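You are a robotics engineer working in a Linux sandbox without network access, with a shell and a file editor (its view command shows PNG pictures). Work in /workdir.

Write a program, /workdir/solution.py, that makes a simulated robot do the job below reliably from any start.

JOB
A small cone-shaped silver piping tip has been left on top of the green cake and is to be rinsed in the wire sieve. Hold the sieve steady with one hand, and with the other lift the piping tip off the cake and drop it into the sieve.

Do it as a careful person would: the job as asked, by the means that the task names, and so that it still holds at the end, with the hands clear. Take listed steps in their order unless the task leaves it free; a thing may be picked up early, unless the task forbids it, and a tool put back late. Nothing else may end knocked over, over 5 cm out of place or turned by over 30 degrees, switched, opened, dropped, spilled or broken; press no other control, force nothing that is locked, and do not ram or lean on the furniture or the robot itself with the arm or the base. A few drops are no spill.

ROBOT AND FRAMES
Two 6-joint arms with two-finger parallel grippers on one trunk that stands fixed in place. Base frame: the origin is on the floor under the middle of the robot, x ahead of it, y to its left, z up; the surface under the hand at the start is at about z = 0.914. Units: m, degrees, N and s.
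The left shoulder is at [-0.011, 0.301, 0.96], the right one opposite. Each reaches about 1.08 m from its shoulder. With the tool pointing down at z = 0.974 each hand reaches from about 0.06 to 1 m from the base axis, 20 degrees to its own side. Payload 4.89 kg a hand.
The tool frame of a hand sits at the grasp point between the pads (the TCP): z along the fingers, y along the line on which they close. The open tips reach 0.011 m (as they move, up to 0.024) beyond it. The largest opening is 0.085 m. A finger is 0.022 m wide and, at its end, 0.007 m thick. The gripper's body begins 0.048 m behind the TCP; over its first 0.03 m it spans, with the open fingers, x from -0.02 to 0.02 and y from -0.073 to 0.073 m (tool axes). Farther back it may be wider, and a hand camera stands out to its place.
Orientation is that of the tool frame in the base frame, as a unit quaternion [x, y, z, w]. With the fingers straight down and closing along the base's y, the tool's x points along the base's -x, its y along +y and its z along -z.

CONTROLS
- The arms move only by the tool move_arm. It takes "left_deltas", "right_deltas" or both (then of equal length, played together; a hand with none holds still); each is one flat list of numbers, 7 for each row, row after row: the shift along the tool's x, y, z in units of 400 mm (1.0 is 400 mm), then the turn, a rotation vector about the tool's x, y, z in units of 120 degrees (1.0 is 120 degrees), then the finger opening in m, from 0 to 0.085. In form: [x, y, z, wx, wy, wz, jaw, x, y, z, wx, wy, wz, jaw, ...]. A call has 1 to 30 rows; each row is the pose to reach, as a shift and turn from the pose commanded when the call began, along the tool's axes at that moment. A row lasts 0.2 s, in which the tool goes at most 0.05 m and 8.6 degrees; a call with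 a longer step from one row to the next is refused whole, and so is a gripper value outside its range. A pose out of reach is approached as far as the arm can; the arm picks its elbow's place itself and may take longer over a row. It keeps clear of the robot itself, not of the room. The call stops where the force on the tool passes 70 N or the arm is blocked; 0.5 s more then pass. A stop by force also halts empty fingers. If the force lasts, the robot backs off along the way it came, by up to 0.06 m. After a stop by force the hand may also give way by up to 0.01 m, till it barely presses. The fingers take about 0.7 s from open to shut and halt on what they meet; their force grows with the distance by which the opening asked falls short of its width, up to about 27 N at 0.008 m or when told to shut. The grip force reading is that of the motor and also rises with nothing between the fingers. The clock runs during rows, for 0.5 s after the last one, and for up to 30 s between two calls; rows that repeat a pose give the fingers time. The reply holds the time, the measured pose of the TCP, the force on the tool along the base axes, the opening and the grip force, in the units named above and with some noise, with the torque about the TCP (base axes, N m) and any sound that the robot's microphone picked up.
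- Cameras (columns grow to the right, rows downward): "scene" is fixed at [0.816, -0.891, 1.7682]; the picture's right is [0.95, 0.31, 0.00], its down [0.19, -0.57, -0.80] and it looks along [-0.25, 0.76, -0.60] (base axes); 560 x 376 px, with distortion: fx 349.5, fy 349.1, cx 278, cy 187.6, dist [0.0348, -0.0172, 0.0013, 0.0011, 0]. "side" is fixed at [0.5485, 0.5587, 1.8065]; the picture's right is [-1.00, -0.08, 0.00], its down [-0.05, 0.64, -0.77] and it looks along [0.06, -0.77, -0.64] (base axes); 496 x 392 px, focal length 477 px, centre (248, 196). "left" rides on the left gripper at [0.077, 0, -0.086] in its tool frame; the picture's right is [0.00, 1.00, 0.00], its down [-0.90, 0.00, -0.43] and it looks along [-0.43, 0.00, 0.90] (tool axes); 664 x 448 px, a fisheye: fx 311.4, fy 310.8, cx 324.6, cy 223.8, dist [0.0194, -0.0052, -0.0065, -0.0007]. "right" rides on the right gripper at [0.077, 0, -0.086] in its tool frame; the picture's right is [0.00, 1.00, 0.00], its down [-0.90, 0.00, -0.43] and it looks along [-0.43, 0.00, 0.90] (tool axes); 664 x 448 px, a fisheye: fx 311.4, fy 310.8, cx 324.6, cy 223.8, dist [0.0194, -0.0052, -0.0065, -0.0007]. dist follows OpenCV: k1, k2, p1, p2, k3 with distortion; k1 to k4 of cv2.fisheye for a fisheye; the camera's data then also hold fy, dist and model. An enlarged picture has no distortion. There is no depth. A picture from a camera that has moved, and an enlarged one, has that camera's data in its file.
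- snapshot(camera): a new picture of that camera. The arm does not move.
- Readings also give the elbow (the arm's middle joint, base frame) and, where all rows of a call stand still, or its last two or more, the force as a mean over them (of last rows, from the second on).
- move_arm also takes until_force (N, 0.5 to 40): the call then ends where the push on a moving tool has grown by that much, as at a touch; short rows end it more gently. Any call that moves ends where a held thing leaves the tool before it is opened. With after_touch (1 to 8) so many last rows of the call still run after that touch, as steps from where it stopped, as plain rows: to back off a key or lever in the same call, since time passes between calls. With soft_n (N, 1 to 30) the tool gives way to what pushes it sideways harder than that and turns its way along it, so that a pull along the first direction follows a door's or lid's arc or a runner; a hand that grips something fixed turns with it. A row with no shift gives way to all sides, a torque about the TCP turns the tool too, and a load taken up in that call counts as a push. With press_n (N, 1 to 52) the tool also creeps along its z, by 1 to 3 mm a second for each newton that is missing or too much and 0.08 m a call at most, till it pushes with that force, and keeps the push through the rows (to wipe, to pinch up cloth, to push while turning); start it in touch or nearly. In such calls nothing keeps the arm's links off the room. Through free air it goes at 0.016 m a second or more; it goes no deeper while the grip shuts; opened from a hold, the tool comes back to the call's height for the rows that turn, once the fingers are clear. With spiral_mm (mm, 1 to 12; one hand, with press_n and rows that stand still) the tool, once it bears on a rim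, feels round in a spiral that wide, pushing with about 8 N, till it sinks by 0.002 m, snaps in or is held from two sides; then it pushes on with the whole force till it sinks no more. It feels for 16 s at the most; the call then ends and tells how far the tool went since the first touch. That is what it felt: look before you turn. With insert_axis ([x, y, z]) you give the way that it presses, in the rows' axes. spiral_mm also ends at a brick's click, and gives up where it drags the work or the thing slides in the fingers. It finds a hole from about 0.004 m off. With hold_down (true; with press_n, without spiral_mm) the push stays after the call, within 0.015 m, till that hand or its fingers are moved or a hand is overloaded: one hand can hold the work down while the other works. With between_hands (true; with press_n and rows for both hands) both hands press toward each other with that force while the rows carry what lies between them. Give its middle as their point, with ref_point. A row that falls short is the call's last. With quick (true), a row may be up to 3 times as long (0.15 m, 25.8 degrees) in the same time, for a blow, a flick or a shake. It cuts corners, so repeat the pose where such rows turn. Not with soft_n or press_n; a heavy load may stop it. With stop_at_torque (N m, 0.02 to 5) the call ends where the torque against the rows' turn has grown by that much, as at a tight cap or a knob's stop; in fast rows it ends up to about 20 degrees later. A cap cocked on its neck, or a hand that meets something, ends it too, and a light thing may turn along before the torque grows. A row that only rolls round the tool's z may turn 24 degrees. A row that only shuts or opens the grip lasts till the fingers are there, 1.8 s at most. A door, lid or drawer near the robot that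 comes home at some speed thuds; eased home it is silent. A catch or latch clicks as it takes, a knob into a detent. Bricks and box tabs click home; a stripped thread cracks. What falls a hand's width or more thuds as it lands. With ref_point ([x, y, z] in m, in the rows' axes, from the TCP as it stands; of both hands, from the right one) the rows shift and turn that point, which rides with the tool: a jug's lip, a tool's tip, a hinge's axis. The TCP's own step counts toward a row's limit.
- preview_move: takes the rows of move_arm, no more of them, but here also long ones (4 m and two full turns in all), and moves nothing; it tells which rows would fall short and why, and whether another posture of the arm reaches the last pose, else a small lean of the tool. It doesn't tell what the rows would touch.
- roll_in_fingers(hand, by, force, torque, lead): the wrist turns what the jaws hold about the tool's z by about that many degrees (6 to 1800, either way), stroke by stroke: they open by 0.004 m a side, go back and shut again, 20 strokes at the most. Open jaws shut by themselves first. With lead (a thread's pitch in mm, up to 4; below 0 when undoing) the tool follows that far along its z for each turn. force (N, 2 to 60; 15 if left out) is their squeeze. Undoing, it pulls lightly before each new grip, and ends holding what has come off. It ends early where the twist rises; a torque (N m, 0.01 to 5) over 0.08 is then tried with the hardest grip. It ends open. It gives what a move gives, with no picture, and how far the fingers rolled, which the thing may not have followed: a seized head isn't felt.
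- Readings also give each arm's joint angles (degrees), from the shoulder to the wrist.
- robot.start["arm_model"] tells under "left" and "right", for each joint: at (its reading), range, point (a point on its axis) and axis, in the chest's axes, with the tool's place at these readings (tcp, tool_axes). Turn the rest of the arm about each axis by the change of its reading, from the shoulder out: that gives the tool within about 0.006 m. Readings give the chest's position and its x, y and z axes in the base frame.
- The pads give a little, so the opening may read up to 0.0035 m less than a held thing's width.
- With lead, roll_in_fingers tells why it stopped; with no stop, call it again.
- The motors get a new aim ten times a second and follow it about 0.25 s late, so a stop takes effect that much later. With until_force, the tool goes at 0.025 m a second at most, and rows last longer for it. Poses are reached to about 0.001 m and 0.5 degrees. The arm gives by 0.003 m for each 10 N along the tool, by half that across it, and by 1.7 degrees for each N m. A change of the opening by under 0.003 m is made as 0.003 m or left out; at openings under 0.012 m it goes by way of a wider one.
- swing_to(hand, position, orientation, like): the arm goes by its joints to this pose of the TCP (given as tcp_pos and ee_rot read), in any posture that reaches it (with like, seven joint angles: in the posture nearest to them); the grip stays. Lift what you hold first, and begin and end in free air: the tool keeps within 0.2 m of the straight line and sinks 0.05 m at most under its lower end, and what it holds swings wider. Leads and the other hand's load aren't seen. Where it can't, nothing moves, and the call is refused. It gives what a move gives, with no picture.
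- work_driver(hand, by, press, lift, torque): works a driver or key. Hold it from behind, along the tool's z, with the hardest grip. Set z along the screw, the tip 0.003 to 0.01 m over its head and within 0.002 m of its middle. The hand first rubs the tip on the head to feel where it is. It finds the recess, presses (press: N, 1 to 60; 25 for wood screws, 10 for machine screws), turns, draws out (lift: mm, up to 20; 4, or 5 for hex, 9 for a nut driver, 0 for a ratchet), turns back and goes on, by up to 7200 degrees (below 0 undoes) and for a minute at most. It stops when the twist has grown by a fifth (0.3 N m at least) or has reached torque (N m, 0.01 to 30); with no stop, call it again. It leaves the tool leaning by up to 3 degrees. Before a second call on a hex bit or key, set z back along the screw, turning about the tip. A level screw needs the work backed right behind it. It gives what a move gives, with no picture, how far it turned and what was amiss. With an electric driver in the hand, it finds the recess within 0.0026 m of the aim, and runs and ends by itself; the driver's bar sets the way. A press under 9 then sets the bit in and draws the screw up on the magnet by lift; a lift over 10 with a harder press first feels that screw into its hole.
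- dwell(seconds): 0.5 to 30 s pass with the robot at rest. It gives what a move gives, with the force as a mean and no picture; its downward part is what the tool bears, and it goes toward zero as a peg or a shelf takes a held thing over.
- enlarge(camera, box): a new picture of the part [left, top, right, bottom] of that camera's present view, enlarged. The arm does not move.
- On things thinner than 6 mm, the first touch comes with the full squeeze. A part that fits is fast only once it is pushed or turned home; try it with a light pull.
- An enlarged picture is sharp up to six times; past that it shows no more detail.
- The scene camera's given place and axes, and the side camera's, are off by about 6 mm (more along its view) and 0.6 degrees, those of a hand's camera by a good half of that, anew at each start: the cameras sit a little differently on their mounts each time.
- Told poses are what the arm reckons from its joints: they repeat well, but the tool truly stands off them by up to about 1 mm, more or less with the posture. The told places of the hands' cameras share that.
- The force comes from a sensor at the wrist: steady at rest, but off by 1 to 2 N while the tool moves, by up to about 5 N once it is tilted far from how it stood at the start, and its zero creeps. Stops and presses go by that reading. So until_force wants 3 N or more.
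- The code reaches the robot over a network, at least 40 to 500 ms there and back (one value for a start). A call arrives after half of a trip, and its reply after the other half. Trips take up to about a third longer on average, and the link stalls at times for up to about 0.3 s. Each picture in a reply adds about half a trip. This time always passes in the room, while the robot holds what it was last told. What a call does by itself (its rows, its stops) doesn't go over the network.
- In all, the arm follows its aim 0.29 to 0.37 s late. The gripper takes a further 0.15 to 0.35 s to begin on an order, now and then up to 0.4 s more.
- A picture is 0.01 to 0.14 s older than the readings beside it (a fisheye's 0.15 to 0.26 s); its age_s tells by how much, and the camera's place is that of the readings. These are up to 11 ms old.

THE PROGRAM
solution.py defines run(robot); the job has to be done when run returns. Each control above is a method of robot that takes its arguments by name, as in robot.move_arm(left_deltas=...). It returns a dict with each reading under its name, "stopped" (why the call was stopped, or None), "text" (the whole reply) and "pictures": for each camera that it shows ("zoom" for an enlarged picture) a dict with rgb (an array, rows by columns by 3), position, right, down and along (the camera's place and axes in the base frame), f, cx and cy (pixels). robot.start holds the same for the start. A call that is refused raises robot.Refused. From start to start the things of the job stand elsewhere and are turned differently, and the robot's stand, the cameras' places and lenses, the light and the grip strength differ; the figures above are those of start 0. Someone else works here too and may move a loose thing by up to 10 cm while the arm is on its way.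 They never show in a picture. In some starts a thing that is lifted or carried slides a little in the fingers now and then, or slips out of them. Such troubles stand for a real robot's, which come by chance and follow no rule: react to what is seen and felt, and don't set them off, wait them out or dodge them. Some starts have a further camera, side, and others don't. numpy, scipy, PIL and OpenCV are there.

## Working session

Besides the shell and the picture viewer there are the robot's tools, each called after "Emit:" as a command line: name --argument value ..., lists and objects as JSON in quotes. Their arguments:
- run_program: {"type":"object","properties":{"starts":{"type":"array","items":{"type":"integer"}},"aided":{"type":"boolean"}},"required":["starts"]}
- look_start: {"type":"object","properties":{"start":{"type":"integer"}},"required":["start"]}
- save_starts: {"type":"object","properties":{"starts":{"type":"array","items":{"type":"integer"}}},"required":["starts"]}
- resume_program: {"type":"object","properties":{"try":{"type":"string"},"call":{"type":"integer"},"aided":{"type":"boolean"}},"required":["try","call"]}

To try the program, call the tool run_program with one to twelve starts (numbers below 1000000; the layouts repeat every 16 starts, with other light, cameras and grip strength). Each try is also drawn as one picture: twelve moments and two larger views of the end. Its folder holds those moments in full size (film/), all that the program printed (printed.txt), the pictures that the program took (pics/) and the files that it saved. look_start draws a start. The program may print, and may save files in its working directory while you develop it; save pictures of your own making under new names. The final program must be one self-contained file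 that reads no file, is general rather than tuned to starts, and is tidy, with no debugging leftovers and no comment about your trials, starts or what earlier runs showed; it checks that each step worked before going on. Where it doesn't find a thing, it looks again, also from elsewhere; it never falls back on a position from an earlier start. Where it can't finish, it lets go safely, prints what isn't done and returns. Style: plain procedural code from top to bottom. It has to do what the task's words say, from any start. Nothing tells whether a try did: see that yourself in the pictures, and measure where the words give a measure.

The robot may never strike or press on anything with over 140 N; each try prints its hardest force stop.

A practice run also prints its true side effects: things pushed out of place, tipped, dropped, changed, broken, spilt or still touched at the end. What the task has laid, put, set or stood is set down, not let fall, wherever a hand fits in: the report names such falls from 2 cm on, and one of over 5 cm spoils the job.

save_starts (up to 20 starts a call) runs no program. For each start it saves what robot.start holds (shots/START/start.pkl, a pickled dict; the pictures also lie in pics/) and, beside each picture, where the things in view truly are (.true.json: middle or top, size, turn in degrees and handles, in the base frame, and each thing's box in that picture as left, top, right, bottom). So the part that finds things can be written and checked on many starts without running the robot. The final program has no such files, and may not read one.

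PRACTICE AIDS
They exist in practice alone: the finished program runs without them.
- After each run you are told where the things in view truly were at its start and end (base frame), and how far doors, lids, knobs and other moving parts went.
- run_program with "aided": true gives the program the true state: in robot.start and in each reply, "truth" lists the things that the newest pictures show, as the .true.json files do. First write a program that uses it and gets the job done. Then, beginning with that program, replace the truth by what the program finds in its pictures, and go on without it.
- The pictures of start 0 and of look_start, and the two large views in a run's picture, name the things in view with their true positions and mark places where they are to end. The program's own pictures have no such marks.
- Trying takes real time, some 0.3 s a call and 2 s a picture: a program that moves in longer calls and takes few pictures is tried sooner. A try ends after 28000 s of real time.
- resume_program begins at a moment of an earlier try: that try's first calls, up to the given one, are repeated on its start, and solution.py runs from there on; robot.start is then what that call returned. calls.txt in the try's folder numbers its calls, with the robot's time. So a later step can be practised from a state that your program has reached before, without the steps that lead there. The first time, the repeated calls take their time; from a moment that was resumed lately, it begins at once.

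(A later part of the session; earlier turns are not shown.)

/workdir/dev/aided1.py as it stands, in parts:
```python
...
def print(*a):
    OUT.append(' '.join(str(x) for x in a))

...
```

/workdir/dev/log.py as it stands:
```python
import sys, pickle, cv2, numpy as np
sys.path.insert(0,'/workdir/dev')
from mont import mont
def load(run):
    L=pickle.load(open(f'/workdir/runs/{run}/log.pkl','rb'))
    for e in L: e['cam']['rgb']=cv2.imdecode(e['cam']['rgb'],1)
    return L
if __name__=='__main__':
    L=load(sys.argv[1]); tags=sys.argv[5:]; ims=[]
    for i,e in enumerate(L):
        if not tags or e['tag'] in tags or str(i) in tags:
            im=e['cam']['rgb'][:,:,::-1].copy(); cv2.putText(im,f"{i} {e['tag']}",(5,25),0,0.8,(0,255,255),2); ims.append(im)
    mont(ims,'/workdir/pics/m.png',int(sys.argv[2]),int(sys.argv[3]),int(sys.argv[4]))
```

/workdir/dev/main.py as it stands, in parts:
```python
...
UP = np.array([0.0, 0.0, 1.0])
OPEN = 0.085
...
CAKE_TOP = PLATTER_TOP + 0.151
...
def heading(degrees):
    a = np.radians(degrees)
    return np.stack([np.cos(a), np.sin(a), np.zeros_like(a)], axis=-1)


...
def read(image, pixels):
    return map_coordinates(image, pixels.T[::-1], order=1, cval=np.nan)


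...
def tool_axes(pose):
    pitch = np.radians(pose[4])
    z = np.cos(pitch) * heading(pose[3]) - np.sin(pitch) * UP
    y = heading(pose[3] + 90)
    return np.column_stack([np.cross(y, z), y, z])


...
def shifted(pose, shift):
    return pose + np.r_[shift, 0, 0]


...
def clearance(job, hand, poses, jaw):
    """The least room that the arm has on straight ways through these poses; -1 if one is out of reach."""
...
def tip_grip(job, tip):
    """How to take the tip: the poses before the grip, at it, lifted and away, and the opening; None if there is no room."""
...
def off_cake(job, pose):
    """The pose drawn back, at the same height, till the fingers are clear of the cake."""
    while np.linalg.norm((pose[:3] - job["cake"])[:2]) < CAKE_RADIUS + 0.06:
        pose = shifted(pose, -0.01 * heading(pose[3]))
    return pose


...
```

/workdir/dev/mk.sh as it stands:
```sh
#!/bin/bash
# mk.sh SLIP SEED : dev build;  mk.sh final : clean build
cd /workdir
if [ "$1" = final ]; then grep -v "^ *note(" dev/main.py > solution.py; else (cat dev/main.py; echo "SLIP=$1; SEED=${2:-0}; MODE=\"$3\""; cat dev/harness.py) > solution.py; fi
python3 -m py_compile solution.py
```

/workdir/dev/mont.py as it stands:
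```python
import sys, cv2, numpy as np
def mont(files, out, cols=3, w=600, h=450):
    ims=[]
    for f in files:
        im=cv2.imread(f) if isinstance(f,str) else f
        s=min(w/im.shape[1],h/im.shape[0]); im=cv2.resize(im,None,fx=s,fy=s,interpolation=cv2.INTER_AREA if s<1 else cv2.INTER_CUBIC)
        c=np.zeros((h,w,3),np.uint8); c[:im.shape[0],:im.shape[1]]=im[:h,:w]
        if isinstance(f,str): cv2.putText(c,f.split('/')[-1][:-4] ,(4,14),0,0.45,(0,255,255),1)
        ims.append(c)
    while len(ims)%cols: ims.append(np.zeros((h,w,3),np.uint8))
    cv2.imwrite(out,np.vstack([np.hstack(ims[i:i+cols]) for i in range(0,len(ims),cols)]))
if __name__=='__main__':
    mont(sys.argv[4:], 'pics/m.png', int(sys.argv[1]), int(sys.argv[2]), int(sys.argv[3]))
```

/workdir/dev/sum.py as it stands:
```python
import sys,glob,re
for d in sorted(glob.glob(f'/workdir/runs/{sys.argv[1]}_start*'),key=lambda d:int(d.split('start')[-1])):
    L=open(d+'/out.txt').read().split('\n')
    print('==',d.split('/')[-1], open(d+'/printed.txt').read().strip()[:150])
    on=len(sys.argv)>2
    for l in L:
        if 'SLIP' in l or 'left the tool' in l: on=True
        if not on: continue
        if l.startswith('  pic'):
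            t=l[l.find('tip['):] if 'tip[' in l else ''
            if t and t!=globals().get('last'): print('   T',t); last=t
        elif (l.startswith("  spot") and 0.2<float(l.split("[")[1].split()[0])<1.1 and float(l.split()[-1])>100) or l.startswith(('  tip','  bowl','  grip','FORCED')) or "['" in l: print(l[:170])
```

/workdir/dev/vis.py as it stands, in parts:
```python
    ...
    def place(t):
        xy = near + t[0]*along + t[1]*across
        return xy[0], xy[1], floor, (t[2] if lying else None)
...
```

Emit:
save_starts --starts '[220,221,222,223,224,225,226,227,228,229,230,231,232,233,234,235,236,237,238,239]'

```text
shots/220: start.pkl, pics/000_scene.true.json, pics/000_right.true.json, pics/000_left.true.json, pics/000_side.true.json
shots/221: start.pkl, pics/000_scene.true.json, pics/000_right.true.json, pics/000_left.true.json, pics/000_side.true.json
shots/222: start.pkl, pics/000_scene.true.json, pics/000_right.true.json, pics/000_left.true.json, pics/000_side.true.json
shots/223: start.pkl, pics/000_scene.true.json, pics/000_right.true.json, pics/000_left.true.json, pics/000_side.true.json
shots/224: start.pkl, pics/000_scene.true.json, pics/000_right.true.json, pics/000_left.true.json, pics/000_side.true.json
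shots/225: start.pkl, pics/000_scene.true.json, pics/000_right.true.json, pics/000_left.true.json, pics/000_side.true.json
shots/226: start.pkl, pics/000_scene.true.json, pics/000_right.true.json, pics/000_left.true.json, pics/000_side.true.json
shots/227: start.pkl, pics/000_scene.true.json, pics/000_right.true.json, pics/000_left.true.json, pics/000_side.true.json
shots/228: start.pkl, pics/000_scene.true.json, pics/000_right.true.json, pics/000_left.true.json, pics/000_side.true.json
shots/229: start.pkl, pics/000_scene.true.json, pics/000_right.true.json, pics/000_left.true.json, pics/000_side.true.json
shots/230: start.pkl, pics/000_scene.true.json, pics/000_right.true.json, pics/000_left.true.json, pics/000_side.true.json
shots/231: start.pkl, pics/000_scene.true.json, pics/000_right.true.json, pics/000_left.true.json, pics/000_side.true.json
shots/232: start.pkl, pics/000_scene.true.json, pics/000_right.true.json, pics/000_left.true.json, pics/000_side.true.json
shots/233: start.pkl, pics/000_scene.true.json, pics/000_right.true.json, pics/000_left.true.json, pics/000_side.true.json
shots/234: start.pkl, pics/000_scene.true.json, pics/000_right.true.json, pics/000_left.true.json, pics/000_side.true.json
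shots/235: start.pkl, pics/000_scene.true.json, pics/000_right.true.json, pics/000_left.true.json, pics/000_side.true.json
shots/236: start.pkl, pics/000_scene.true.json, pics/000_right.true.json, pics/000_left.true.json, pics/000_side.true.json
shots/237: start.pkl, pics/000_scene.true.json, pics/000_right.true.json, pics/000_left.true.json, pics/000_side.true.json
shots/238: start.pkl, pics/000_scene.true.json, pics/000_right.true.json, pics/000_left.true.json, pics/000_side.true.json
shots/239: start.pkl, pics/000_scene.true.json, pics/000_right.true.json, pics/000_left.true.json, pics/000_side.true.json
```

```bash
cd /workdir && time python3 dev/t21.py; dev/mk.sh None 0 tilt
```

```text
203 [[0.003, 0.25, 6.3, 0.465], [0.001, 0.25, 6.3, 0.3]]
4 [[0.007, 0.25, 6.3, 0.42], [0.004, 0.5, 6.3, 0.299]]
56 [0.33 0.38 0.39 0.41 0.42 0.42 0.42 0.43] [0.3  0.3  0.3  0.31 0.32 0.33 0.34 0.34]
real	2m8.500s
user	3m50.047s
sys	0m12.041s
```

```bash
cd /workdir && dev/mk.sh None 1 place && echo ok
```

```text
ok
```

Emit:
run_program --starts '[31,32,9,43,33,57]' --aided true

```text
start 31: the program ran to its end; ended at 85 s after 47 calls; force stops 0; side effects: none; picture: runs/020_start31/film.png
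truly, at the start (base frame, m): sieve middle [0.456, 0.065, 0.96], turned -87.0 degrees; large star piping tip middle [0.865, 0.17, 1.218], turned -111.0 degrees
truly, at the end (base frame, m): sieve middle [0.453, 0.065, 0.96], turned -88.0 degrees; large star piping tip middle [0.963, 0.152, 1.218], turned -110.0 degrees; green cake middle [0.885, 0.153, 1.122], turned -90.0 degrees; cake board middle [0.882, 0.151, 1.045], turned -90.0 degrees; turntable platter middle [0.881, 0.145, 1.037], turned to -0.0 degrees (shut 0.0, open 360.0); pink icing comb middle [0.68, 0.05, 0.915], turned -90.0 degrees; white pearl dish middle [0.715, -0.19, 0.924], turned -90.0 degrees; cake turntable middle [0.881, 0.145, 0.968], turned -90.0 degrees; small paint bowl middle [0.728, 0.329, 0.937], turned -90.0 degrees; grey pearl dish middle [0.815, -0.295, 0.924], turned -90.0 degrees
truly, parts that move: turntable platter turns from 0 (shut) to 360 (open) degrees: 0 at the start, 0 to 0 on the way, -0 at the end
Not done: the piping tip is not known to be in the sieve, because there is no room to grip the piping tip where it lies.

start 32: the program ran to its end; ended at 128 s after 69 calls; force stops 0; side effects: none; picture: runs/020_start32/film.png
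truly, at the start (base frame, m): sieve middle [0.476, -0.314, 0.96], turned -95.0 degrees; large star piping tip middle [0.819, 0.083, 1.218], turned 45.0 degrees
truly, at the end (base frame, m): sieve middle [0.476, -0.314, 0.96], turned -95.0 degrees; large star piping tip middle [0.477, -0.273, 0.928], turned 23.0 degrees; blue icing smoother middle [0.685, -0.459, 0.915], turned -87.0 degrees; white pearl dish middle [0.715, -0.24, 0.924], turned -90.0 degrees; pink icing comb middle [0.68, 0.0, 0.915], turned -90.0 degrees; large gold pearl middle [0.802, -0.351, 0.925], turned -90.0 degrees; large gold pearl middle [0.813, -0.343, 0.925], turned -90.0 degrees; grey pearl dish middle [0.815, -0.345, 0.924], turned -90.0 degrees; large gold pearl middle [0.821, -0.355, 0.925], turned -90.0 degrees; large gold pearl middle [0.811, -0.327, 0.925], turned -90.0 degrees; large gold pearl middle [0.827, -0.337, 0.925], turned -90.0 degrees; large gold pearl middle [0.835, -0.349, 0.925], turned -90.0 degrees; large gold pearl middle [0.825, -0.323, 0.925], turned -90.0 degrees; ramekin middle [0.875, -0.56, 0.937], turned -90.0 degrees
truly, parts that move: turntable platter turns from 0 (shut) to 360 (open) degrees: 0 at the start, 0 to 0.1 on the way, -0 at the end
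Done: the piping tip lies in the sieve.

start 9: the program ran to its end; ended at 133 s after 69 calls; force stops 0; side effects: none; picture: runs/020_start9/film.png
truly, at the start (base frame, m): sieve middle [0.536, -0.137, 0.96], turned 93.0 degrees; large star piping tip middle [0.887, 0.206, 1.218], turned 47.0 degrees
truly, at the end (base frame, m): sieve middle [0.536, -0.137, 0.96], turned 93.0 degrees; large star piping tip middle [0.53, -0.173, 0.939], turned -7.0 degrees; blue icing smoother middle [0.735, -0.409, 0.915], turned -87.0 degrees; small gold pearl middle [0.758, -0.202, 0.922], turned -90.0 degrees; white pearl dish middle [0.765, -0.19, 0.924], turned -90.0 degrees; large gold pearl middle [0.852, -0.301, 0.925], turned -90.0 degrees; large gold pearl middle [0.863, -0.293, 0.925], turned -90.0 degrees; large gold pearl middle [0.862, -0.277, 0.925], turned -90.0 degrees; grey pearl dish middle [0.865, -0.295, 0.924], turned -90.0 degrees; large gold pearl middle [0.871, -0.305, 0.925], turned -90.0 degrees; pink icing comb middle [0.73, 0.05, 0.915], turned -90.0 degrees; large gold pearl middle [0.877, -0.287, 0.925], turned -90.0 degrees; large gold pearl middle [0.875, -0.273, 0.925], turned -90.0 degrees; large gold pearl middle [0.885, -0.299, 0.925], turned -90.0 degrees; ramekin middle [0.925, -0.51, 0.937], turned -90.0 degrees
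truly, parts that move: turntable platter turns from 0 (shut) to 360 (open) degrees: 0 at the start, 0 to 0 on the way, -0 at the end
Done: the piping tip lies in the sieve.

start 43: the program ran to its end; ended at 80 s after 49 calls; force stops 0; side effects: none; picture: runs/020_start43/film.png
truly, at the start (base frame, m): sieve middle [0.574, -0.106, 0.96], turned -91.0 degrees; large star piping tip middle [0.91, 0.147, 1.218], turned -47.0 degrees
truly, at the end (base frame, m): sieve middle [0.572, -0.106, 0.96], turned -92.0 degrees; large star piping tip middle [1.011, 0.213, 1.218], turned -48.0 degrees; green cake middle [0.935, 0.204, 1.122], turned -90.0 degrees; cake board middle [0.932, 0.201, 1.045], turned -90.0 degrees; blue icing smoother middle [0.735, -0.359, 0.915], turned -87.0 degrees; turntable platter middle [0.931, 0.195, 1.037], turned to 0.0 degrees (shut 0.0, open 360.0); small gold pearl middle [0.756, -0.164, 0.922], turned -90.0 degrees; small gold pearl middle [0.758, -0.152, 0.922], turned -90.0 degrees; small gold pearl middle [0.762, -0.159, 0.922], turned -90.0 degrees; small gold pearl middle [0.768, -0.169, 0.922], turned -90.0 degrees; small gold pearl middle [0.771, -0.161, 0.922], turned -90.0 degrees; small gold pearl middle [0.777, -0.17, 0.922], turned -90.0 degrees; white pearl dish middle [0.765, -0.14, 0.924], turned -90.0 degrees; small gold pearl middle [0.779, -0.16, 0.922], turned -90.0 degrees; small gold pearl middle [0.784, -0.167, 0.922], turned -90.0 degrees; small gold pearl middle [0.776, -0.14, 0.922], turned -90.0 degrees
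truly, parts that move: turntable platter turns from 0 (shut) to 360 (open) degrees: 0 at the start, 0 to 0 on the way, 0 at the end
Not done: the piping tip is not known to be in the sieve, because there is no room to grip the piping tip where it lies.

start 33: the program ran to its end; ended at 119 s after 71 calls; force stops 0; side effects: none; picture: runs/020_start33/film.png
truly, at the start (base frame, m): sieve middle [0.464, -0.146, 0.96], turned -81.0 degrees; large star piping tip middle [0.859, 0.109, 1.218], turned -2.0 degrees
truly, at the end (base frame, m): sieve middle [0.464, -0.146, 0.96], turned -81.0 degrees; large star piping tip middle [0.464, -0.102, 0.928], turned -169.0 degrees; blue icing smoother middle [0.685, -0.409, 0.915], turned -87.0 degrees; small gold pearl middle [0.705, -0.214, 0.922], turned -90.0 degrees; small gold pearl middle [0.71, -0.222, 0.922], turned -90.0 degrees; small gold pearl middle [0.708, -0.202, 0.922], turned -90.0 degrees; small gold pearl middle [0.712, -0.209, 0.922], turned -90.0 degrees; small gold pearl middle [0.718, -0.219, 0.922], turned -90.0 degrees; small gold pearl middle [0.716, -0.202, 0.922], turned -90.0 degrees; small gold pearl middle [0.721, -0.211, 0.922], turned -90.0 degrees; small gold pearl middle [0.727, -0.22, 0.922], turned -90.0 degrees; small gold pearl middle [0.716, -0.193, 0.922], turned -90.0 degrees; white pearl dish middle [0.715, -0.19, 0.924], turned -90.0 degrees; small gold pearl middle [0.725, -0.203, 0.922], turned -90.0 degrees; small gold pearl middle [0.729, -0.21, 0.922], turned -90.0 degrees; small gold pearl middle [0.734, -0.217, 0.922], turned -90.0 degrees
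truly, parts that move: turntable platter turns from 0 (shut) to 360 (open) degrees: 0 at the start, 0 to 0.2 on the way, 0.2 at the end
Done: the piping tip lies in the sieve.

start 57: the program ran to its end; ended at 165 s after 73 calls; force stops 0; side effects: none; picture: runs/020_start57/film.png
truly, at the start (base frame, m): sieve middle [0.536, -0.137, 0.96], turned 93.0 degrees; large star piping tip middle [0.887, 0.206, 1.218], turned 47.0 degrees
truly, at the end (base frame, m): sieve middle [0.538, -0.137, 0.96], turned 93.0 degrees; large star piping tip middle [0.559, -0.188, 0.926], turned -162.0 degrees; blue icing smoother middle [0.735, -0.409, 0.915], turned -87.0 degrees; small gold pearl middle [0.758, -0.202, 0.922], turned -90.0 degrees; small gold pearl middle [0.777, -0.22, 0.922], turned -90.0 degrees; white pearl dish middle [0.765, -0.19, 0.924], turned -90.0 degrees; large gold pearl middle [0.852, -0.301, 0.925], turned -90.0 degrees; large gold pearl middle [0.863, -0.293, 0.925], turned -90.0 degrees; large gold pearl middle [0.862, -0.277, 0.925], turned -90.0 degrees; grey pearl dish middle [0.865, -0.295, 0.924], turned -90.0 degrees; large gold pearl middle [0.871, -0.305, 0.925], turned -90.0 degrees; pink icing comb middle [0.73, 0.05, 0.915], turned -90.0 degrees; large gold pearl middle [0.877, -0.287, 0.925], turned -90.0 degrees; large gold pearl middle [0.875, -0.273, 0.925], turned -90.0 degrees; large gold pearl middle [0.885, -0.299, 0.925], turned -90.0 degrees; ramekin middle [0.925, -0.51, 0.937], turned -90.0 degrees
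truly, parts that move: turntable platter turns from 0 (shut) to 360 (open) degrees: 0 at the start, 0 to 0.1 on the way, 0.1 at the end
Done: the piping tip lies in the sieve.
```

```bash
cd /workdir && for r in 020_start31 020_start43 020_start57 020_start9; do grep -E "^  (tip|grip|cake)|FORCED" runs/$r/out.txt | cut -c1-100; done; cat > dev/t22.py <<'E'
import sys; sys.path.insert(0,'/workdir/dev')
import numpy as np, main as M
from main import *
from log import load
M.note=lambda *a: None
for run,cake,tip,sv in (('020_start31',[.880,.153,0],[.963,.152],[.45,.127,-87,6.3]),('020_start43',[.930,.203,0],[1.011,.213],[.575,-.045,-91,6.3])):
    job=dict(reading=load(run)[-1]['read'],cake=np.array(cake),sieve=np.array(sv)); place=np.r_[tip,CAKE_TOP]
    for turn in (-20,0,20):
      for pitch,height in ((39,.004),(39,.007),(36,.010),(36,.013),(33,.016),(33,.018),(33,.021),(30,.024),(30,.027)):
        axes = tool_axes([0, 0, 0, turn, pitch]); corner = 0.024 * axes[:, 2] + 0.011 * axes[:, 0]
        lead = max(0.0, corner @ heading(turn) - 0.007)
        grip = np.r_[place - lead * heading(turn) + (height - corner[2]) * UP, turn, pitch]
        ready = shifted(grip, -0.075 * axes[:, 2] - (place[0]-cake[0]-0.02) * heading(turn)); lifted = shifted(grip, 0.02 * UP - 0.012 * heading(turn))
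        if turn==0 or pitch==33 and height==.018: print(run,turn,pitch,height,np.round([clearance(job,'left',[grip],.055),clearance(job,'left',[ready,grip],.055),clearance(job,'left',[ready],OPEN),clearance(job,'left',[lifted,off_cake(job,lifted)],.025)],4))
E
python3 dev/t22.py
```

```text
  cake [0.8731 0.1555 0] 0.8313
  grip [0.9593 0.1513 1.228 0 39] 0.055
FORCED SLIP placed [ 0.07903821 -0.00168187  1.197     ]
  cake [0.8744 0.1554 0] 0.8117
  cake [0.8777 0.154 0] 0.8357
  tip [0.9579 0.1535 1.197] None 0.7416
  grip [0.9532 0.1535 1.228 0 39] 0.055
  tip [0.9624 0.153 1.197] None 0.7825
  cake [0.9377 0.1988 0] 0.935
  grip [1.006 0.2132 1.228 0 39] 0.055
FORCED SLIP placed [0.07593726 0.01015732 1.197     ]
  cake [0.9294 0.2011 0] 0.8641
  cake [0.9304 0.2031 0] 0.8964
  tip [1.013 0.214 1.197] None 0.6717
  grip [1.008 0.214 1.228 0 39] 0.055
  tip [1.014 0.2142 1.197] None 0.6406
  cake [0.9282 0.1558 0] 0.8646
  grip [0.9986 0.1924 1.228 0 39] 0.055
FORCED SLIP placed [0.06836883 0.03936152 1.197     ]
  cake [0.9216 0.1528 0] 0.7465
  cake [0.9246 0.1531 0] 0.8161
  tip [1.001 0.1932 1.197] None 0.656
  grip [0.996 0.1932 1.228 0 39] 0.055
  tip [1.004 0.1922 1.197] None 0.6388
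  grip [0.999 0.1922 1.228 0 39] 0.055
  tip [1.006 0.1922 1.197] None 0.6091
  cake [0.9305 0.1483 0] 0.9488
  grip [0.9986 0.1924 1.228 0 39] 0.055
FORCED SLIP placed [0.06836883 0.03936152 1.197     ]
  cake [0.9299 0.1504 0] 0.8899
  cake [0.9297 0.151 0] 0.923
  tip [0.9011 0.1156 1.197] None 0.796
  grip [0.8989 0.1156 1.226 0 45] 0.055
  tip [0.9031 0.1154 1.197] None 0.7367
  grip [0.9009 0.1154 1.226 0 45] 0.055
  tip [0.9026 0.1154 1.197] None 0.6658
020_start31 -20 33 0.018 [0.0043 0.0043 0.0515 0.0047]
020_start31 0 39 0.004 [0.0047 0.0047 0.0469 0.0045]
020_start31 0 39 0.007 [0.0077 0.0077 0.0464 0.0025]
020_start31 0 36 0.01 [0.0035 0.0035 0.0553 0.0089]
020_start31 0 36 0.013 [0.0065 0.0065 0.0548 0.0059]
020_start31 0 33 0.016 [0.0023 0.0023 0.0588 0.0067]
020_start31 0 33 0.018 [0.0043 0.0043 0.0608 0.0047]
020_start31 0 33 0.021 [0.0073 0.0073 0.0628 0.0017]
020_start31 0 30 0.024 [0.003  0.003  0.0633 0.0028]
020_start31 0 30 0.027 [ 0.006   0.006   0.0663 -0.0002]
020_start31 20 33 0.018 [0.0043 0.0043 0.0515 0.0047]
020_start43 -20 33 0.018 [0.0043 0.0043 0.0517 0.0047]
020_start43 0 39 0.004 [0.0047 0.0047 0.0469 0.006 ]
020_start43 0 39 0.007 [0.0077 0.0077 0.0464 0.0041]
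020_start43 0 36 0.01 [0.0035 0.0035 0.0553 0.0089]
020_start43 0 36 0.013 [0.0065 0.0065 0.0548 0.0059]
020_start43 0 33 0.016 [0.0023 0.0023 0.0588 0.0067]
020_start43 0 33 0.018 [0.0043 0.0043 0.0608 0.0047]
020_start43 0 33 0.021 [0.0073 0.0073 0.0628 0.0017]
020_start43 0 30 0.024 [0.003  0.003  0.0633 0.0028]
020_start43 0 30 0.027 [ 0.006   0.006   0.0663 -0.0002]
020_start43 20 33 0.018 [0.0043 0.0043 0.0517 0.0047]
```

```bash
cd /workdir && python3 - <<'E'
p='dev/main.py'
s=open(p).read()
def rep(a,b):
    global s
    assert s.count(a)==1,(a,s.count(a))
    s=s.replace(a,b)
rep('''lifted = shifted(grip, 0.02 * UP - 0.012 * heading(turn))''','''lifted = shifted(grip, max(0.011, 0.02 - under_cupboard / 5) * UP - 0.012 * heading(turn))''')
open(p,'w').write(s)
E
cat > dev/t22.py <<'E'
import sys; sys.path.insert(0,'/workdir/dev')
import numpy as np, main as M
from main import *
from log import load
M.note=lambda *a: None
for run,cake,sv in (('020_start31',[.880,.153,0],[.45,.127,-87,6.3]),('020_start43',[.930,.203,0],[.575,-.045,-91,6.3]),('020_start32',[.930,.103,0],[.48,-.25,-95,6.3])):
    L=load(run); rd=[e['read'] for e in L if 'tip_near' in e['tag']][0]
    job=dict(reading=rd,cake=np.array(cake),sieve=np.array(sv))
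    for r in (0.06,0.08,0.097):
        o=[]
        for a in range(-120,121,20):
            p=tip_grip(job,(job['cake']+r*heading(a)+CAKE_TOP*UP,None)); o.append('--' if p is None else f'{p[1][4]:.0f}/{p[1][3]:.0f}')
        print(run,r,' '.join(o))
E
time python3 dev/t22.py
```

```text
020_start31 0.06 45/0 45/0 45/0 45/0 45/0 39/0 39/0 39/0 45/0 45/0 45/0 45/0 45/0
020_start31 0.08 45/0 45/0 45/0 45/0 39/0 39/0 39/0 39/0 39/0 45/0 45/0 45/0 45/0
020_start31 0.097 45/0 45/0 45/0 45/0 39/0 39/0 33/0 39/0 39/0 45/0 45/0 45/0 45/0
020_start43 0.06 45/0 45/0 45/0 45/0 45/0 39/0 39/0 39/0 45/0 45/0 45/0 45/0 45/0
020_start43 0.08 45/0 45/0 45/0 45/0 39/0 39/0 39/0 39/0 39/0 45/0 45/0 45/0 45/0
020_start43 0.097 45/0 45/0 45/0 39/0 39/0 33/0 33/0 39/0 39/0 45/0 45/0 45/0 45/0
020_start32 0.06 45/0 45/0 45/-20 39/0 39/-20 39/-20 39/0 39/0 45/0 45/0 45/0 45/0 45/0
020_start32 0.08 45/0 45/0 45/-20 39/-20 33/-20 33/-20 33/-20 39/-20 39/0 45/0 45/0 45/0 45/0
020_start32 0.097 45/0 45/0 39/-20 33/-20 -- -- -- 33/-20 39/0 45/0 45/0 45/0 45/0
real	0m3.997s
user	0m4.104s
sys	0m0.080s
```

```bash
cd /workdir && dev/mk.sh None 1 place && echo ok
```

```text
ok
```

Emit:
run_program --starts '[31,43,47]' --aided true

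```text
start 31: the program ran to its end; ended at 130 s after 71 calls; force stops 0; side effects: none; picture: runs/021_start31/film.png
truly, at the start (base frame, m): sieve middle [0.456, 0.065, 0.96], turned -87.0 degrees; large star piping tip middle [0.865, 0.17, 1.218], turned -111.0 degrees
truly, at the end (base frame, m): sieve middle [0.453, 0.065, 0.96], turned -88.0 degrees; large star piping tip middle [0.446, 0.104, 0.928], turned -162.0 degrees; pink icing comb middle [0.68, 0.05, 0.915], turned -90.0 degrees; white pearl dish middle [0.715, -0.19, 0.924], turned -90.0 degrees; small paint bowl middle [0.728, 0.329, 0.937], turned -90.0 degrees; blue icing smoother middle [0.685, -0.409, 0.915], turned -87.0 degrees; large gold pearl middle [0.812, -0.277, 0.925], turned -90.0 degrees; large gold pearl middle [0.802, -0.301, 0.925], turned -90.0 degrees; large gold pearl middle [0.813, -0.293, 0.925], turned -90.0 degrees; grey pearl dish middle [0.815, -0.295, 0.924], turned -90.0 degrees; green cake middle [0.885, 0.153, 1.122], turned -90.0 degrees; large gold pearl middle [0.821, -0.305, 0.925], turned -90.0 degrees
truly, parts that move: turntable platter turns from 0 (shut) to 360 (open) degrees: 0 at the start, 0 to 0 on the way, -0 at the end; wooden paint brush bristles turns from 0 (shut) to 55 (open) degrees: 0.3 at the start, 0.3 to 0.3 on the way, 0.3 at the end
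Done: the piping tip lies in the sieve.

start 43: the program ran to its end; ended at 121 s after 69 calls; force stops 0; side effects: none; picture: runs/021_start43/film.png
truly, at the start (base frame, m): sieve middle [0.574, -0.106, 0.96], turned -91.0 degrees; large star piping tip middle [0.91, 0.147, 1.218], turned -47.0 degrees
truly, at the end (base frame, m): sieve middle [0.573, -0.106, 0.96], turned -92.0 degrees; large star piping tip middle [0.571, -0.064, 0.927], turned -171.0 degrees; blue icing smoother middle [0.735, -0.359, 0.915], turned -87.0 degrees; small gold pearl middle [0.756, -0.164, 0.922], turned -90.0 degrees; small gold pearl middle [0.758, -0.152, 0.922], turned -90.0 degrees; small gold pearl middle [0.762, -0.159, 0.922], turned -90.0 degrees; small gold pearl middle [0.768, -0.169, 0.922], turned -90.0 degrees; small gold pearl middle [0.771, -0.161, 0.922], turned -90.0 degrees; small gold pearl middle [0.777, -0.17, 0.922], turned -90.0 degrees; white pearl dish middle [0.765, -0.14, 0.924], turned -90.0 degrees; small gold pearl middle [0.779, -0.16, 0.922], turned -90.0 degrees; small gold pearl middle [0.784, -0.167, 0.922], turned -90.0 degrees; small gold pearl middle [0.776, -0.14, 0.922], turned -90.0 degrees; small gold pearl middle [0.788, -0.151, 0.922], turned -90.0 degrees; pink icing comb middle [0.73, 0.1, 0.915], turned -90.0 degrees; large gold pearl middle [0.852, -0.251, 0.925], turned -90.0 degrees
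truly, parts that move: turntable platter turns from 0 (shut) to 360 (open) degrees: 0 at the start, 0 to 0.1 on the way, 0.1 at the end
Done: the piping tip lies in the sieve.

start 47: the program ran to its end; ended at 150 s after 71 calls; force stops 0; side effects: none; picture: runs/021_start47/film.png
truly, at the start (base frame, m): sieve middle [0.456, 0.065, 0.96], turned -87.0 degrees; large star piping tip middle [0.865, 0.17, 1.218], turned -111.0 degrees
truly, at the end (base frame, m): sieve middle [0.453, 0.065, 0.96], turned -88.0 degrees; large star piping tip middle [0.448, 0.104, 0.928], turned -152.0 degrees; pink icing comb middle [0.68, 0.05, 0.915], turned -90.0 degrees; white pearl dish middle [0.715, -0.19, 0.924], turned -90.0 degrees; small paint bowl middle [0.728, 0.329, 0.937], turned -90.0 degrees; blue icing smoother middle [0.685, -0.409, 0.915], turned -87.0 degrees; large gold pearl middle [0.812, -0.277, 0.925], turned -90.0 degrees; large gold pearl middle [0.802, -0.301, 0.925], turned -90.0 degrees; large gold pearl middle [0.813, -0.293, 0.925], turned -90.0 degrees; large gold pearl middle [0.825, -0.273, 0.925], turned -90.0 degrees; grey pearl dish middle [0.815, -0.295, 0.924], turned -90.0 degrees; green cake middle [0.885, 0.153, 1.122], turned -90.0 degrees; large gold pearl middle [0.835, -0.299, 0.925], turned -90.0 degrees
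truly, parts that move: turntable platter turns from 0 (shut) to 360 (open) degrees: 0 at the start, 0 to 0.1 on the way, 0.1 at the end; wooden paint brush bristles turns from 0 (shut) to 55 (open) degrees: 0.3 at the start, 0.3 to 0.3 on the way, 0.3 at the end
Done: the piping tip lies in the sieve.
```

```bash
cd /workdir && dev/mk.sh "(0.01,0.5)" 3 && echo ok
```

```text
ok
```

Emit:
run_program --starts '[51,52,53,54,55,56,58,59]' --aided true

```text
start 51: the program ran to its end; ended at 88 s after 59 calls; force stops 0; side effects: none; picture: runs/022_start51/film.png
truly, at the start (base frame, m): sieve middle [0.518, 0.057, 0.96], turned 98.0 degrees; large star piping tip middle [0.84, 0.102, 1.218], turned 94.0 degrees
truly, at the end (base frame, m): sieve middle [0.518, 0.057, 0.96], turned 98.0 degrees; large star piping tip middle [0.506, 0.153, 0.935], turned 81.0 degrees; small gold pearl middle [0.708, -0.202, 0.922], turned -90.0 degrees; small gold pearl middle [0.705, -0.214, 0.922], turned -90.0 degrees; small gold pearl middle [0.712, -0.209, 0.922], turned -90.0 degrees; small gold pearl middle [0.716, -0.193, 0.922], turned -90.0 degrees; white pearl dish middle [0.715, -0.19, 0.924], turned -90.0 degrees; small gold pearl middle [0.71, -0.222, 0.922], turned -90.0 degrees; small gold pearl middle [0.716, -0.202, 0.922], turned -90.0 degrees; small gold pearl middle [0.721, -0.211, 0.922], turned -90.0 degrees; small gold pearl middle [0.718, -0.219, 0.922], turned -90.0 degrees; small gold pearl middle [0.726, -0.19, 0.922], turned -90.0 degrees; small gold pearl middle [0.725, -0.203, 0.922], turned -90.0 degrees; pink icing comb middle [0.68, 0.05, 0.915], turned -90.0 degrees; small gold pearl middle [0.731, -0.197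, 0.922], turned -90.0 degrees; small gold pearl middle [0.729, -0.21, 0.922], turned -90.0 degrees
truly, parts that move: turntable platter turns from 0 (shut) to 360 (open) degrees: 0 at the start, -0.1 to 0 on the way, -0.1 at the end
Not done: the piping tip is not known to be in the sieve, because there is no room to grip the piping tip where it lies.

start 52: the program ran to its end; ended at 279 s after 153 calls; force stops 0; side effects: none; picture: runs/022_start52/film.png
truly, at the start (base frame, m): sieve middle [0.426, -0.234, 0.96], turned 106.0 degrees; large star piping tip middle [0.765, 0.161, 1.218], turned -115.0 degrees
truly, at the end (base frame, m): sieve middle [0.425, -0.234, 0.96], turned 107.0 degrees; large star piping tip middle [0.388, 0.131, 0.935], turned -55.0 degrees; blue icing smoother middle [0.635, -0.409, 0.915], turned -87.0 degrees; pink icing comb middle [0.63, 0.05, 0.915], turned -90.0 degrees; large gold pearl middle [0.752, -0.301, 0.925], turned -90.0 degrees; white pearl dish middle [0.665, -0.19, 0.924], turned -90.0 degrees; large gold pearl middle [0.763, -0.293, 0.925], turned -90.0 degrees; large gold pearl middle [0.771, -0.305, 0.925], turned -90.0 degrees; grey pearl dish middle [0.765, -0.295, 0.924], turned -90.0 degrees; large gold pearl middle [0.762, -0.277, 0.925], turned -90.0 degrees; large gold pearl middle [0.777, -0.287, 0.925], turned -90.0 degrees; large gold pearl middle [0.785, -0.299, 0.925], turned -90.0 degrees; small paint bowl middle [0.678, 0.329, 0.937], turned -90.0 degrees; large gold pearl middle [0.775, -0.273, 0.925], turned -90.0 degrees; ramekin middle [0.825, -0.51, 0.937], turned -90.0 degrees; pink sugar flower middle [0.888, -0.406, 0.922], turned -57.0 degrees
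truly, parts that move: turntable platter turns from 0 (shut) to 360 (open) degrees: 0 at the start, -0.1 to 0 on the way, -0.1 at the end
Not done: the piping tip is not known to be in the sieve, because the piping tip could not be brought to the sieve.

start 53: the program ran to its end; ended at 114 s after 73 calls; force stops 0; side effects: none; picture: runs/022_start53/film.png
truly, at the start (base frame, m): sieve middle [0.469, -0.136, 0.96], turned 89.0 degrees; large star piping tip middle [0.815, 0.08, 1.218], turned 19.0 degrees
truly, at the end (base frame, m): sieve middle [0.448, -0.061, 0.96], turned 90.0 degrees; large star piping tip middle [0.457, -0.011, 0.924], turned 166.0 degrees; pink icing comb middle [0.63, 0.0, 0.915], turned -90.0 degrees; small gold pearl middle [0.655, -0.264, 0.922], turned -90.0 degrees; small gold pearl middle [0.658, -0.252, 0.922], turned -90.0 degrees; small gold pearl middle [0.66, -0.272, 0.922], turned -90.0 degrees; small gold pearl middle [0.662, -0.259, 0.922], turned -90.0 degrees; small gold pearl middle [0.668, -0.269, 0.922], turned -90.0 degrees; small gold pearl middle [0.666, -0.252, 0.922], turned -90.0 degrees; small gold pearl middle [0.666, -0.243, 0.922], turned -90.0 degrees; white pearl dish middle [0.665, -0.24, 0.924], turned -90.0 degrees; small gold pearl middle [0.671, -0.261, 0.922], turned -90.0 degrees; small gold pearl middle [0.675, -0.253, 0.922], turned -90.0 degrees; small gold pearl middle [0.677, -0.27, 0.922], turned -90.0 degrees; small gold pearl middle [0.679, -0.26, 0.922], turned -90.0 degrees; small gold pearl middle [0.676, -0.24, 0.922], turned -90.0 degrees
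truly, parts that move: turntable platter turns from 0 (shut) to 360 (open) degrees: 0 at the start, 0 to 0 on the way, 0 at the end
Not done: the piping tip is not known to be in the sieve, because there is no room to grip the piping tip where it lies.

start 54: the program ran to its end; ended at 135 s after 67 calls; force stops 0; side effects: none; picture: runs/022_start54/film.png
truly, at the start (base frame, m): sieve middle [0.533, -0.063, 0.96], turned 87.0 degrees; large star piping tip middle [0.832, 0.178, 1.218], turned 93.0 degrees
truly, at the end (base frame, m): sieve middle [0.533, -0.063, 0.96], turned 88.0 degrees; large star piping tip middle [0.73, 0.337, 0.932], turned -69.0 degrees; green cake middle [0.885, 0.153, 1.122], turned -90.0 degrees; small gold pearl middle [0.705, -0.214, 0.922], turned -90.0 degrees; small gold pearl middle [0.71, -0.222, 0.922], turned -90.0 degrees; small gold pearl middle [0.708, -0.202, 0.922], turned -90.0 degrees; small gold pearl middle [0.712, -0.209, 0.922], turned -90.0 degrees; blue icing smoother middle [0.685, -0.409, 0.915], turned -87.0 degrees; small gold pearl middle [0.718, -0.219, 0.922], turned -90.0 degrees; small gold pearl middle [0.716, -0.202, 0.922], turned -90.0 degrees; small gold pearl middle [0.721, -0.211, 0.922], turned -90.0 degrees; small gold pearl middle [0.727, -0.22, 0.922], turned -90.0 degrees; small gold pearl middle [0.716, -0.193, 0.922], turned -90.0 degrees; white pearl dish middle [0.715, -0.19, 0.924], turned -90.0 degrees; small gold pearl middle [0.725, -0.203, 0.922], turned -90.0 degrees; small gold pearl middle [0.729, -0.21, 0.922], turned -90.0 degrees
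truly, parts that move: turntable platter turns from 0 (shut) to 360 (open) degrees: 0 at the start, 0 to 0 on the way, -0 at the end; wide black brush bristles turns from 0 (shut) to 55 (open) degrees: 0.4 at the start, 0.4 to 0.4 on the way, 0.4 at the end; wooden paint brush bristles turns from 0 (shut) to 55 (open) degrees: 0.3 at the start, 0.3 to 0.3 on the way, 0.3 at the end; fine red brush bristles turns from 0 (shut) to 55 (open) degrees: 0.3 at the start, 0.3 to 0.3 on the way, 0.3 at the end
Not done: the piping tip is not known to be in the sieve, because the piping tip was not found.

start 55: the program ran to its end; ended at 134 s after 85 calls; force stops 0; side effects: none; picture: runs/022_start55/film.png
truly, at the start (base frame, m): sieve middle [0.516, -0.037, 0.96], turned 86.0 degrees; large star piping tip middle [0.823, 0.151, 1.218], turned -95.0 degrees
truly, at the end (base frame, m): sieve middle [0.516, -0.037, 0.96], turned 86.0 degrees; large star piping tip middle [0.517, -0.098, 0.928], turned -175.0 degrees; blue icing smoother middle [0.685, -0.359, 0.915], turned -87.0 degrees; small gold pearl middle [0.705, -0.164, 0.922], turned -90.0 degrees; small gold pearl middle [0.708, -0.152, 0.922], turned -90.0 degrees; small gold pearl middle [0.718, -0.169, 0.922], turned -90.0 degrees; small gold pearl middle [0.721, -0.161, 0.922], turned -90.0 degrees; small gold pearl middle [0.727, -0.17, 0.922], turned -90.0 degrees; white pearl dish middle [0.715, -0.14, 0.924], turned -90.0 degrees; small gold pearl middle [0.729, -0.16, 0.922], turned -90.0 degrees; small gold pearl middle [0.726, -0.14, 0.922], turned -90.0 degrees; pink icing comb middle [0.68, 0.1, 0.915], turned -90.0 degrees; large gold pearl middle [0.802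, -0.251, 0.925], turned -90.0 degrees; large gold pearl middle [0.812, -0.227, 0.925], turned -90.0 degrees; large gold pearl middle [0.813, -0.243, 0.925], turned -90.0 degrees; grey pearl dish middle [0.815, -0.245, 0.924], turned -90.0 degrees
truly, parts that move: turntable platter turns from 0 (shut) to 360 (open) degrees: 0 at the start, 0 to 0.1 on the way, 0.1 at the end
Done: the piping tip lies in the sieve.

start 56: the program ran to its end; ended at 192 s after 106 calls; force stops 0; side effects: none; picture: runs/022_start56/film.png
truly, at the start (base frame, m): sieve middle [0.464, -0.024, 0.96], turned -93.0 degrees; large star piping tip middle [0.829, 0.173, 1.218], turned 131.0 degrees
truly, at the end (base frame, m): sieve middle [0.461, -0.024, 0.96], turned -93.0 degrees; large star piping tip middle [0.447, 0.019, 0.925], turned -154.0 degrees; small gold pearl middle [0.658, -0.252, 0.922], turned -90.0 degrees; small gold pearl middle [0.655, -0.264, 0.922], turned -90.0 degrees; white pearl dish middle [0.665, -0.24, 0.924], turned -90.0 degrees; small gold pearl middle [0.666, -0.243, 0.922], turned -90.0 degrees; small gold pearl middle [0.662, -0.259, 0.922], turned -90.0 degrees; small gold pearl middle [0.666, -0.252, 0.922], turned -90.0 degrees; small gold pearl middle [0.676, -0.24, 0.922], turned -90.0 degrees; small gold pearl middle [0.675, -0.253, 0.922], turned -90.0 degrees; small gold pearl middle [0.681, -0.247, 0.922], turned -90.0 degrees; small gold pearl middle [0.687, -0.241, 0.922], turned -90.0 degrees; small gold pearl middle [0.688, -0.251, 0.922], turned -90.0 degrees; small gold pearl middle [0.695, -0.245, 0.922], turned -90.0 degrees; pink icing comb middle [0.63, 0.0, 0.915], turned -90.0 degrees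; blue icing smoother middle [0.635, -0.459, 0.915], turned -87.0 degrees
truly, parts that move: turntable platter turns from 0 (shut) to 360 (open) degrees: 0 at the start, 0 to 0 on the way, -0 at the end; wide black brush bristles turns from 0 (shut) to 55 (open) degrees: 0.4 at the start, 0.4 to 0.4 on the way, 0.4 at the end; fine red brush bristles turns from 0 (shut) to 55 (open) degrees: 0.3 at the start, 0.3 to 0.3 on the way, 0.3 at the end
Done: the piping tip lies in the sieve.

start 58: the program ran to its end; ended at 100 s after 61 calls; force stops 0; side effects: none; picture: runs/022_start58/film.png
truly, at the start (base frame, m): sieve middle [0.515, -0.17, 0.96], turned 87.0 degrees; large star piping tip middle [0.818, 0.213, 1.218], turned 114.0 degrees
truly, at the end (base frame, m): sieve middle [0.514, -0.17, 0.96], turned 87.0 degrees; large star piping tip middle [0.526, -0.021, 0.924], turned 74.0 degrees; pink icing comb middle [0.68, 0.1, 0.915], turned -90.0 degrees; white pearl dish middle [0.715, -0.14, 0.924], turned -90.0 degrees; small gold pearl middle [0.716, -0.143, 0.922], turned -90.0 degrees; small gold pearl middle [0.708, -0.152, 0.922], turned -90.0 degrees; small gold pearl middle [0.716, -0.152, 0.922], turned -90.0 degrees; small gold pearl middle [0.705, -0.164, 0.922], turned -90.0 degrees; small gold pearl middle [0.712, -0.159, 0.922], turned -90.0 degrees; blue icing smoother middle [0.685, -0.359, 0.915], turned -87.0 degrees; large gold pearl middle [0.812, -0.227, 0.925], turned -90.0 degrees; large gold pearl middle [0.825, -0.223, 0.925], turned -90.0 degrees; large gold pearl middle [0.802, -0.251, 0.925], turned -90.0 degrees; large gold pearl middle [0.813, -0.243, 0.925], turned -90.0 degrees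; grey pearl dish middle [0.815, -0.245, 0.924], turned -90.0 degrees; large gold pearl middle [0.827, -0.237, 0.925], turned -90.0 degrees
truly, parts that move: turntable platter turns from 0 (shut) to 360 (open) degrees: 0 at the start, -0.1 to 0 on the way, -0.1 at the end
Not done: the piping tip is not known to be in the sieve, because there is no room to grip the piping tip where it lies.

start 59: the program ran to its end; ended at 141 s after 76 calls; force stops 0; side effects: tip is still touched; picture: runs/022_start59/film.png
truly, at the start (base frame, m): sieve middle [0.574, -0.106, 0.96], turned -91.0 degrees; large star piping tip middle [0.91, 0.147, 1.218], turned -47.0 degrees
truly, at the end (base frame, m): sieve middle [0.574, -0.106, 0.96], turned -91.0 degrees; blue icing smoother middle [0.735, -0.359, 0.915], turned -87.0 degrees; small gold pearl middle [0.755, -0.164, 0.922], turned -90.0 degrees; green cake middle [0.935, 0.203, 1.122], turned -90.0 degrees; small gold pearl middle [0.758, -0.152, 0.922], turned -90.0 degrees; small gold pearl middle [0.762, -0.159, 0.922], turned -90.0 degrees; small gold pearl middle [0.768, -0.169, 0.922], turned -90.0 degrees; small gold pearl middle [0.771, -0.161, 0.922], turned -90.0 degrees; small gold pearl middle [0.766, -0.152, 0.922], turned -90.0 degrees; small gold pearl middle [0.777, -0.17, 0.922], turned -90.0 degrees; small gold pearl middle [0.766, -0.143, 0.922], turned -90.0 degrees; white pearl dish middle [0.765, -0.14, 0.924], turned -90.0 degrees; small gold pearl middle [0.775, -0.153, 0.922], turned -90.0 degrees; small gold pearl middle [0.779, -0.16, 0.922], turned -90.0 degrees; small gold pearl middle [0.784, -0.167, 0.922], turned -90.0 degrees; small gold pearl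 middle [0.776, -0.14, 0.922], turned -90.0 degrees
truly, parts that move: turntable platter turns from 0 (shut) to 360 (open) degrees: 0 at the start, 0 to 0 on the way, 0 at the end; wide black brush bristles turns from 0 (shut) to 55 (open) degrees: 0.4 at the start, 0.4 to 0.4 on the way, 0.4 at the end
Not done: the piping tip is not known to be in the sieve, because the piping tip was not found.
```

```bash
cd /workdir && python3 dev/sum.py 022 | awk '/== 022_start52/,/== 022_start53/' | grep -v spot | head -24 | cut -c1-130; grep -E "pick_tip \[" runs/022_start52/out.txt | sed -n '7,16p' | cut -c1-150;  python3 dev/sum.py 022 | awk '/== 022_start59/,0' | head -14 | cut -c1-130
python3 - <<'E'
import sys; sys.path.insert(0,'/workdir/dev')
from log import load
from mont import mont
import cv2
ims=[]
for r,ks in (('022_start52',(4,6)),('022_start51',(-1,)),('022_start53',(-1,)),('022_start58',(-1,))):
    Z=[e for e in load(r) if 'tip_near' in e['tag']]
    for k in ks: im=Z[k]['cam']['rgb'][:,:,::-1].copy(); cv2.putText(im,r,(5,25),0,0.8,(0,255,255),2); ims.append(im)
Z=[e for e in load('022_start59') if e['tag'].startswith('left')]; ims.append(Z[-1]['cam']['rgb'][:,:,::-1].copy())
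mont(ims,'/workdir/pics/m.png',3,480,360)
E
```

```text
== 022_start52 Not done: the piping tip is not known to be in the sieve, because the piping tip could not be brought to the sieve.
FORCED SLIP at [0.597, 0.0345, 1.1952]
   T tip[0.388, 0.131, 0.935]y-55.0t0
  bowl 0
  tip [0.3874 0.1325 0.914] None 0.3956
  grip [0.3874 0.1325 0.9429 0 85] 0.055
  tip [0.3874 0.1323 0.914] None 0.3583
  bowl 0
  tip [0.3871 0.1323 0.914] None 0.3973
  grip [0.3871 0.1323 0.9429 0 85] 0.055
  tip [0.3871 0.132 0.914] None 0.377
  bowl 0
  tip [0.3872 0.1324 0.914] None 0.3716
  tip [0.3866 0.1325 0.914] None 0.3753
  tip [0.3872 0.1326 0.914] None 0.3945
  grip [0.3872 0.1326 0.9429 0 85] 0.055
  tip [0.3872 0.1324 0.914] None 0.3445
  bowl 0
  tip [0.3875 0.1324 0.914] None 0.3735
  tip [0.3867 0.1322 0.914] None 0.3925
  grip [0.3867 0.1322 0.9429 0 85] 0.055
  tip [0.3867 0.1322 0.914] None 0.3712
  bowl 0
  tip [0.3875 0.1324 0.914] None 0.4011
== 022_start59 Not done: the piping tip is not known to be in the sieve, because the piping tip was not found.
FORCED SLIP at [0.6866, 0.0567, 1.1656]
   T tip[-0.019, 0.122, 0.149]y106.0t98
  bowl 0
  spot left [0.4647 0.5556 0.914] 1025
  spot left [0.7757 0.1588 0.914] 374.9
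  spot left [0.4104 0.4883 0.914] 263.4
  spot left [0.9383 0.2236 0.914] 193.5
  spot left [0.9675 0.3275 1.046] 148.4
  spot left [0.9215 0.4225 0.914] 104.9
  spot left [1.004 0.9993 0.914] 193.7
  tip [0.4262 0.5838 0.914] 97 0.1838
  tip [0.8245 0.1414 0.914] None 0.1725
  tip [0.3783 0.5155 0.914] -149 0.2232
```

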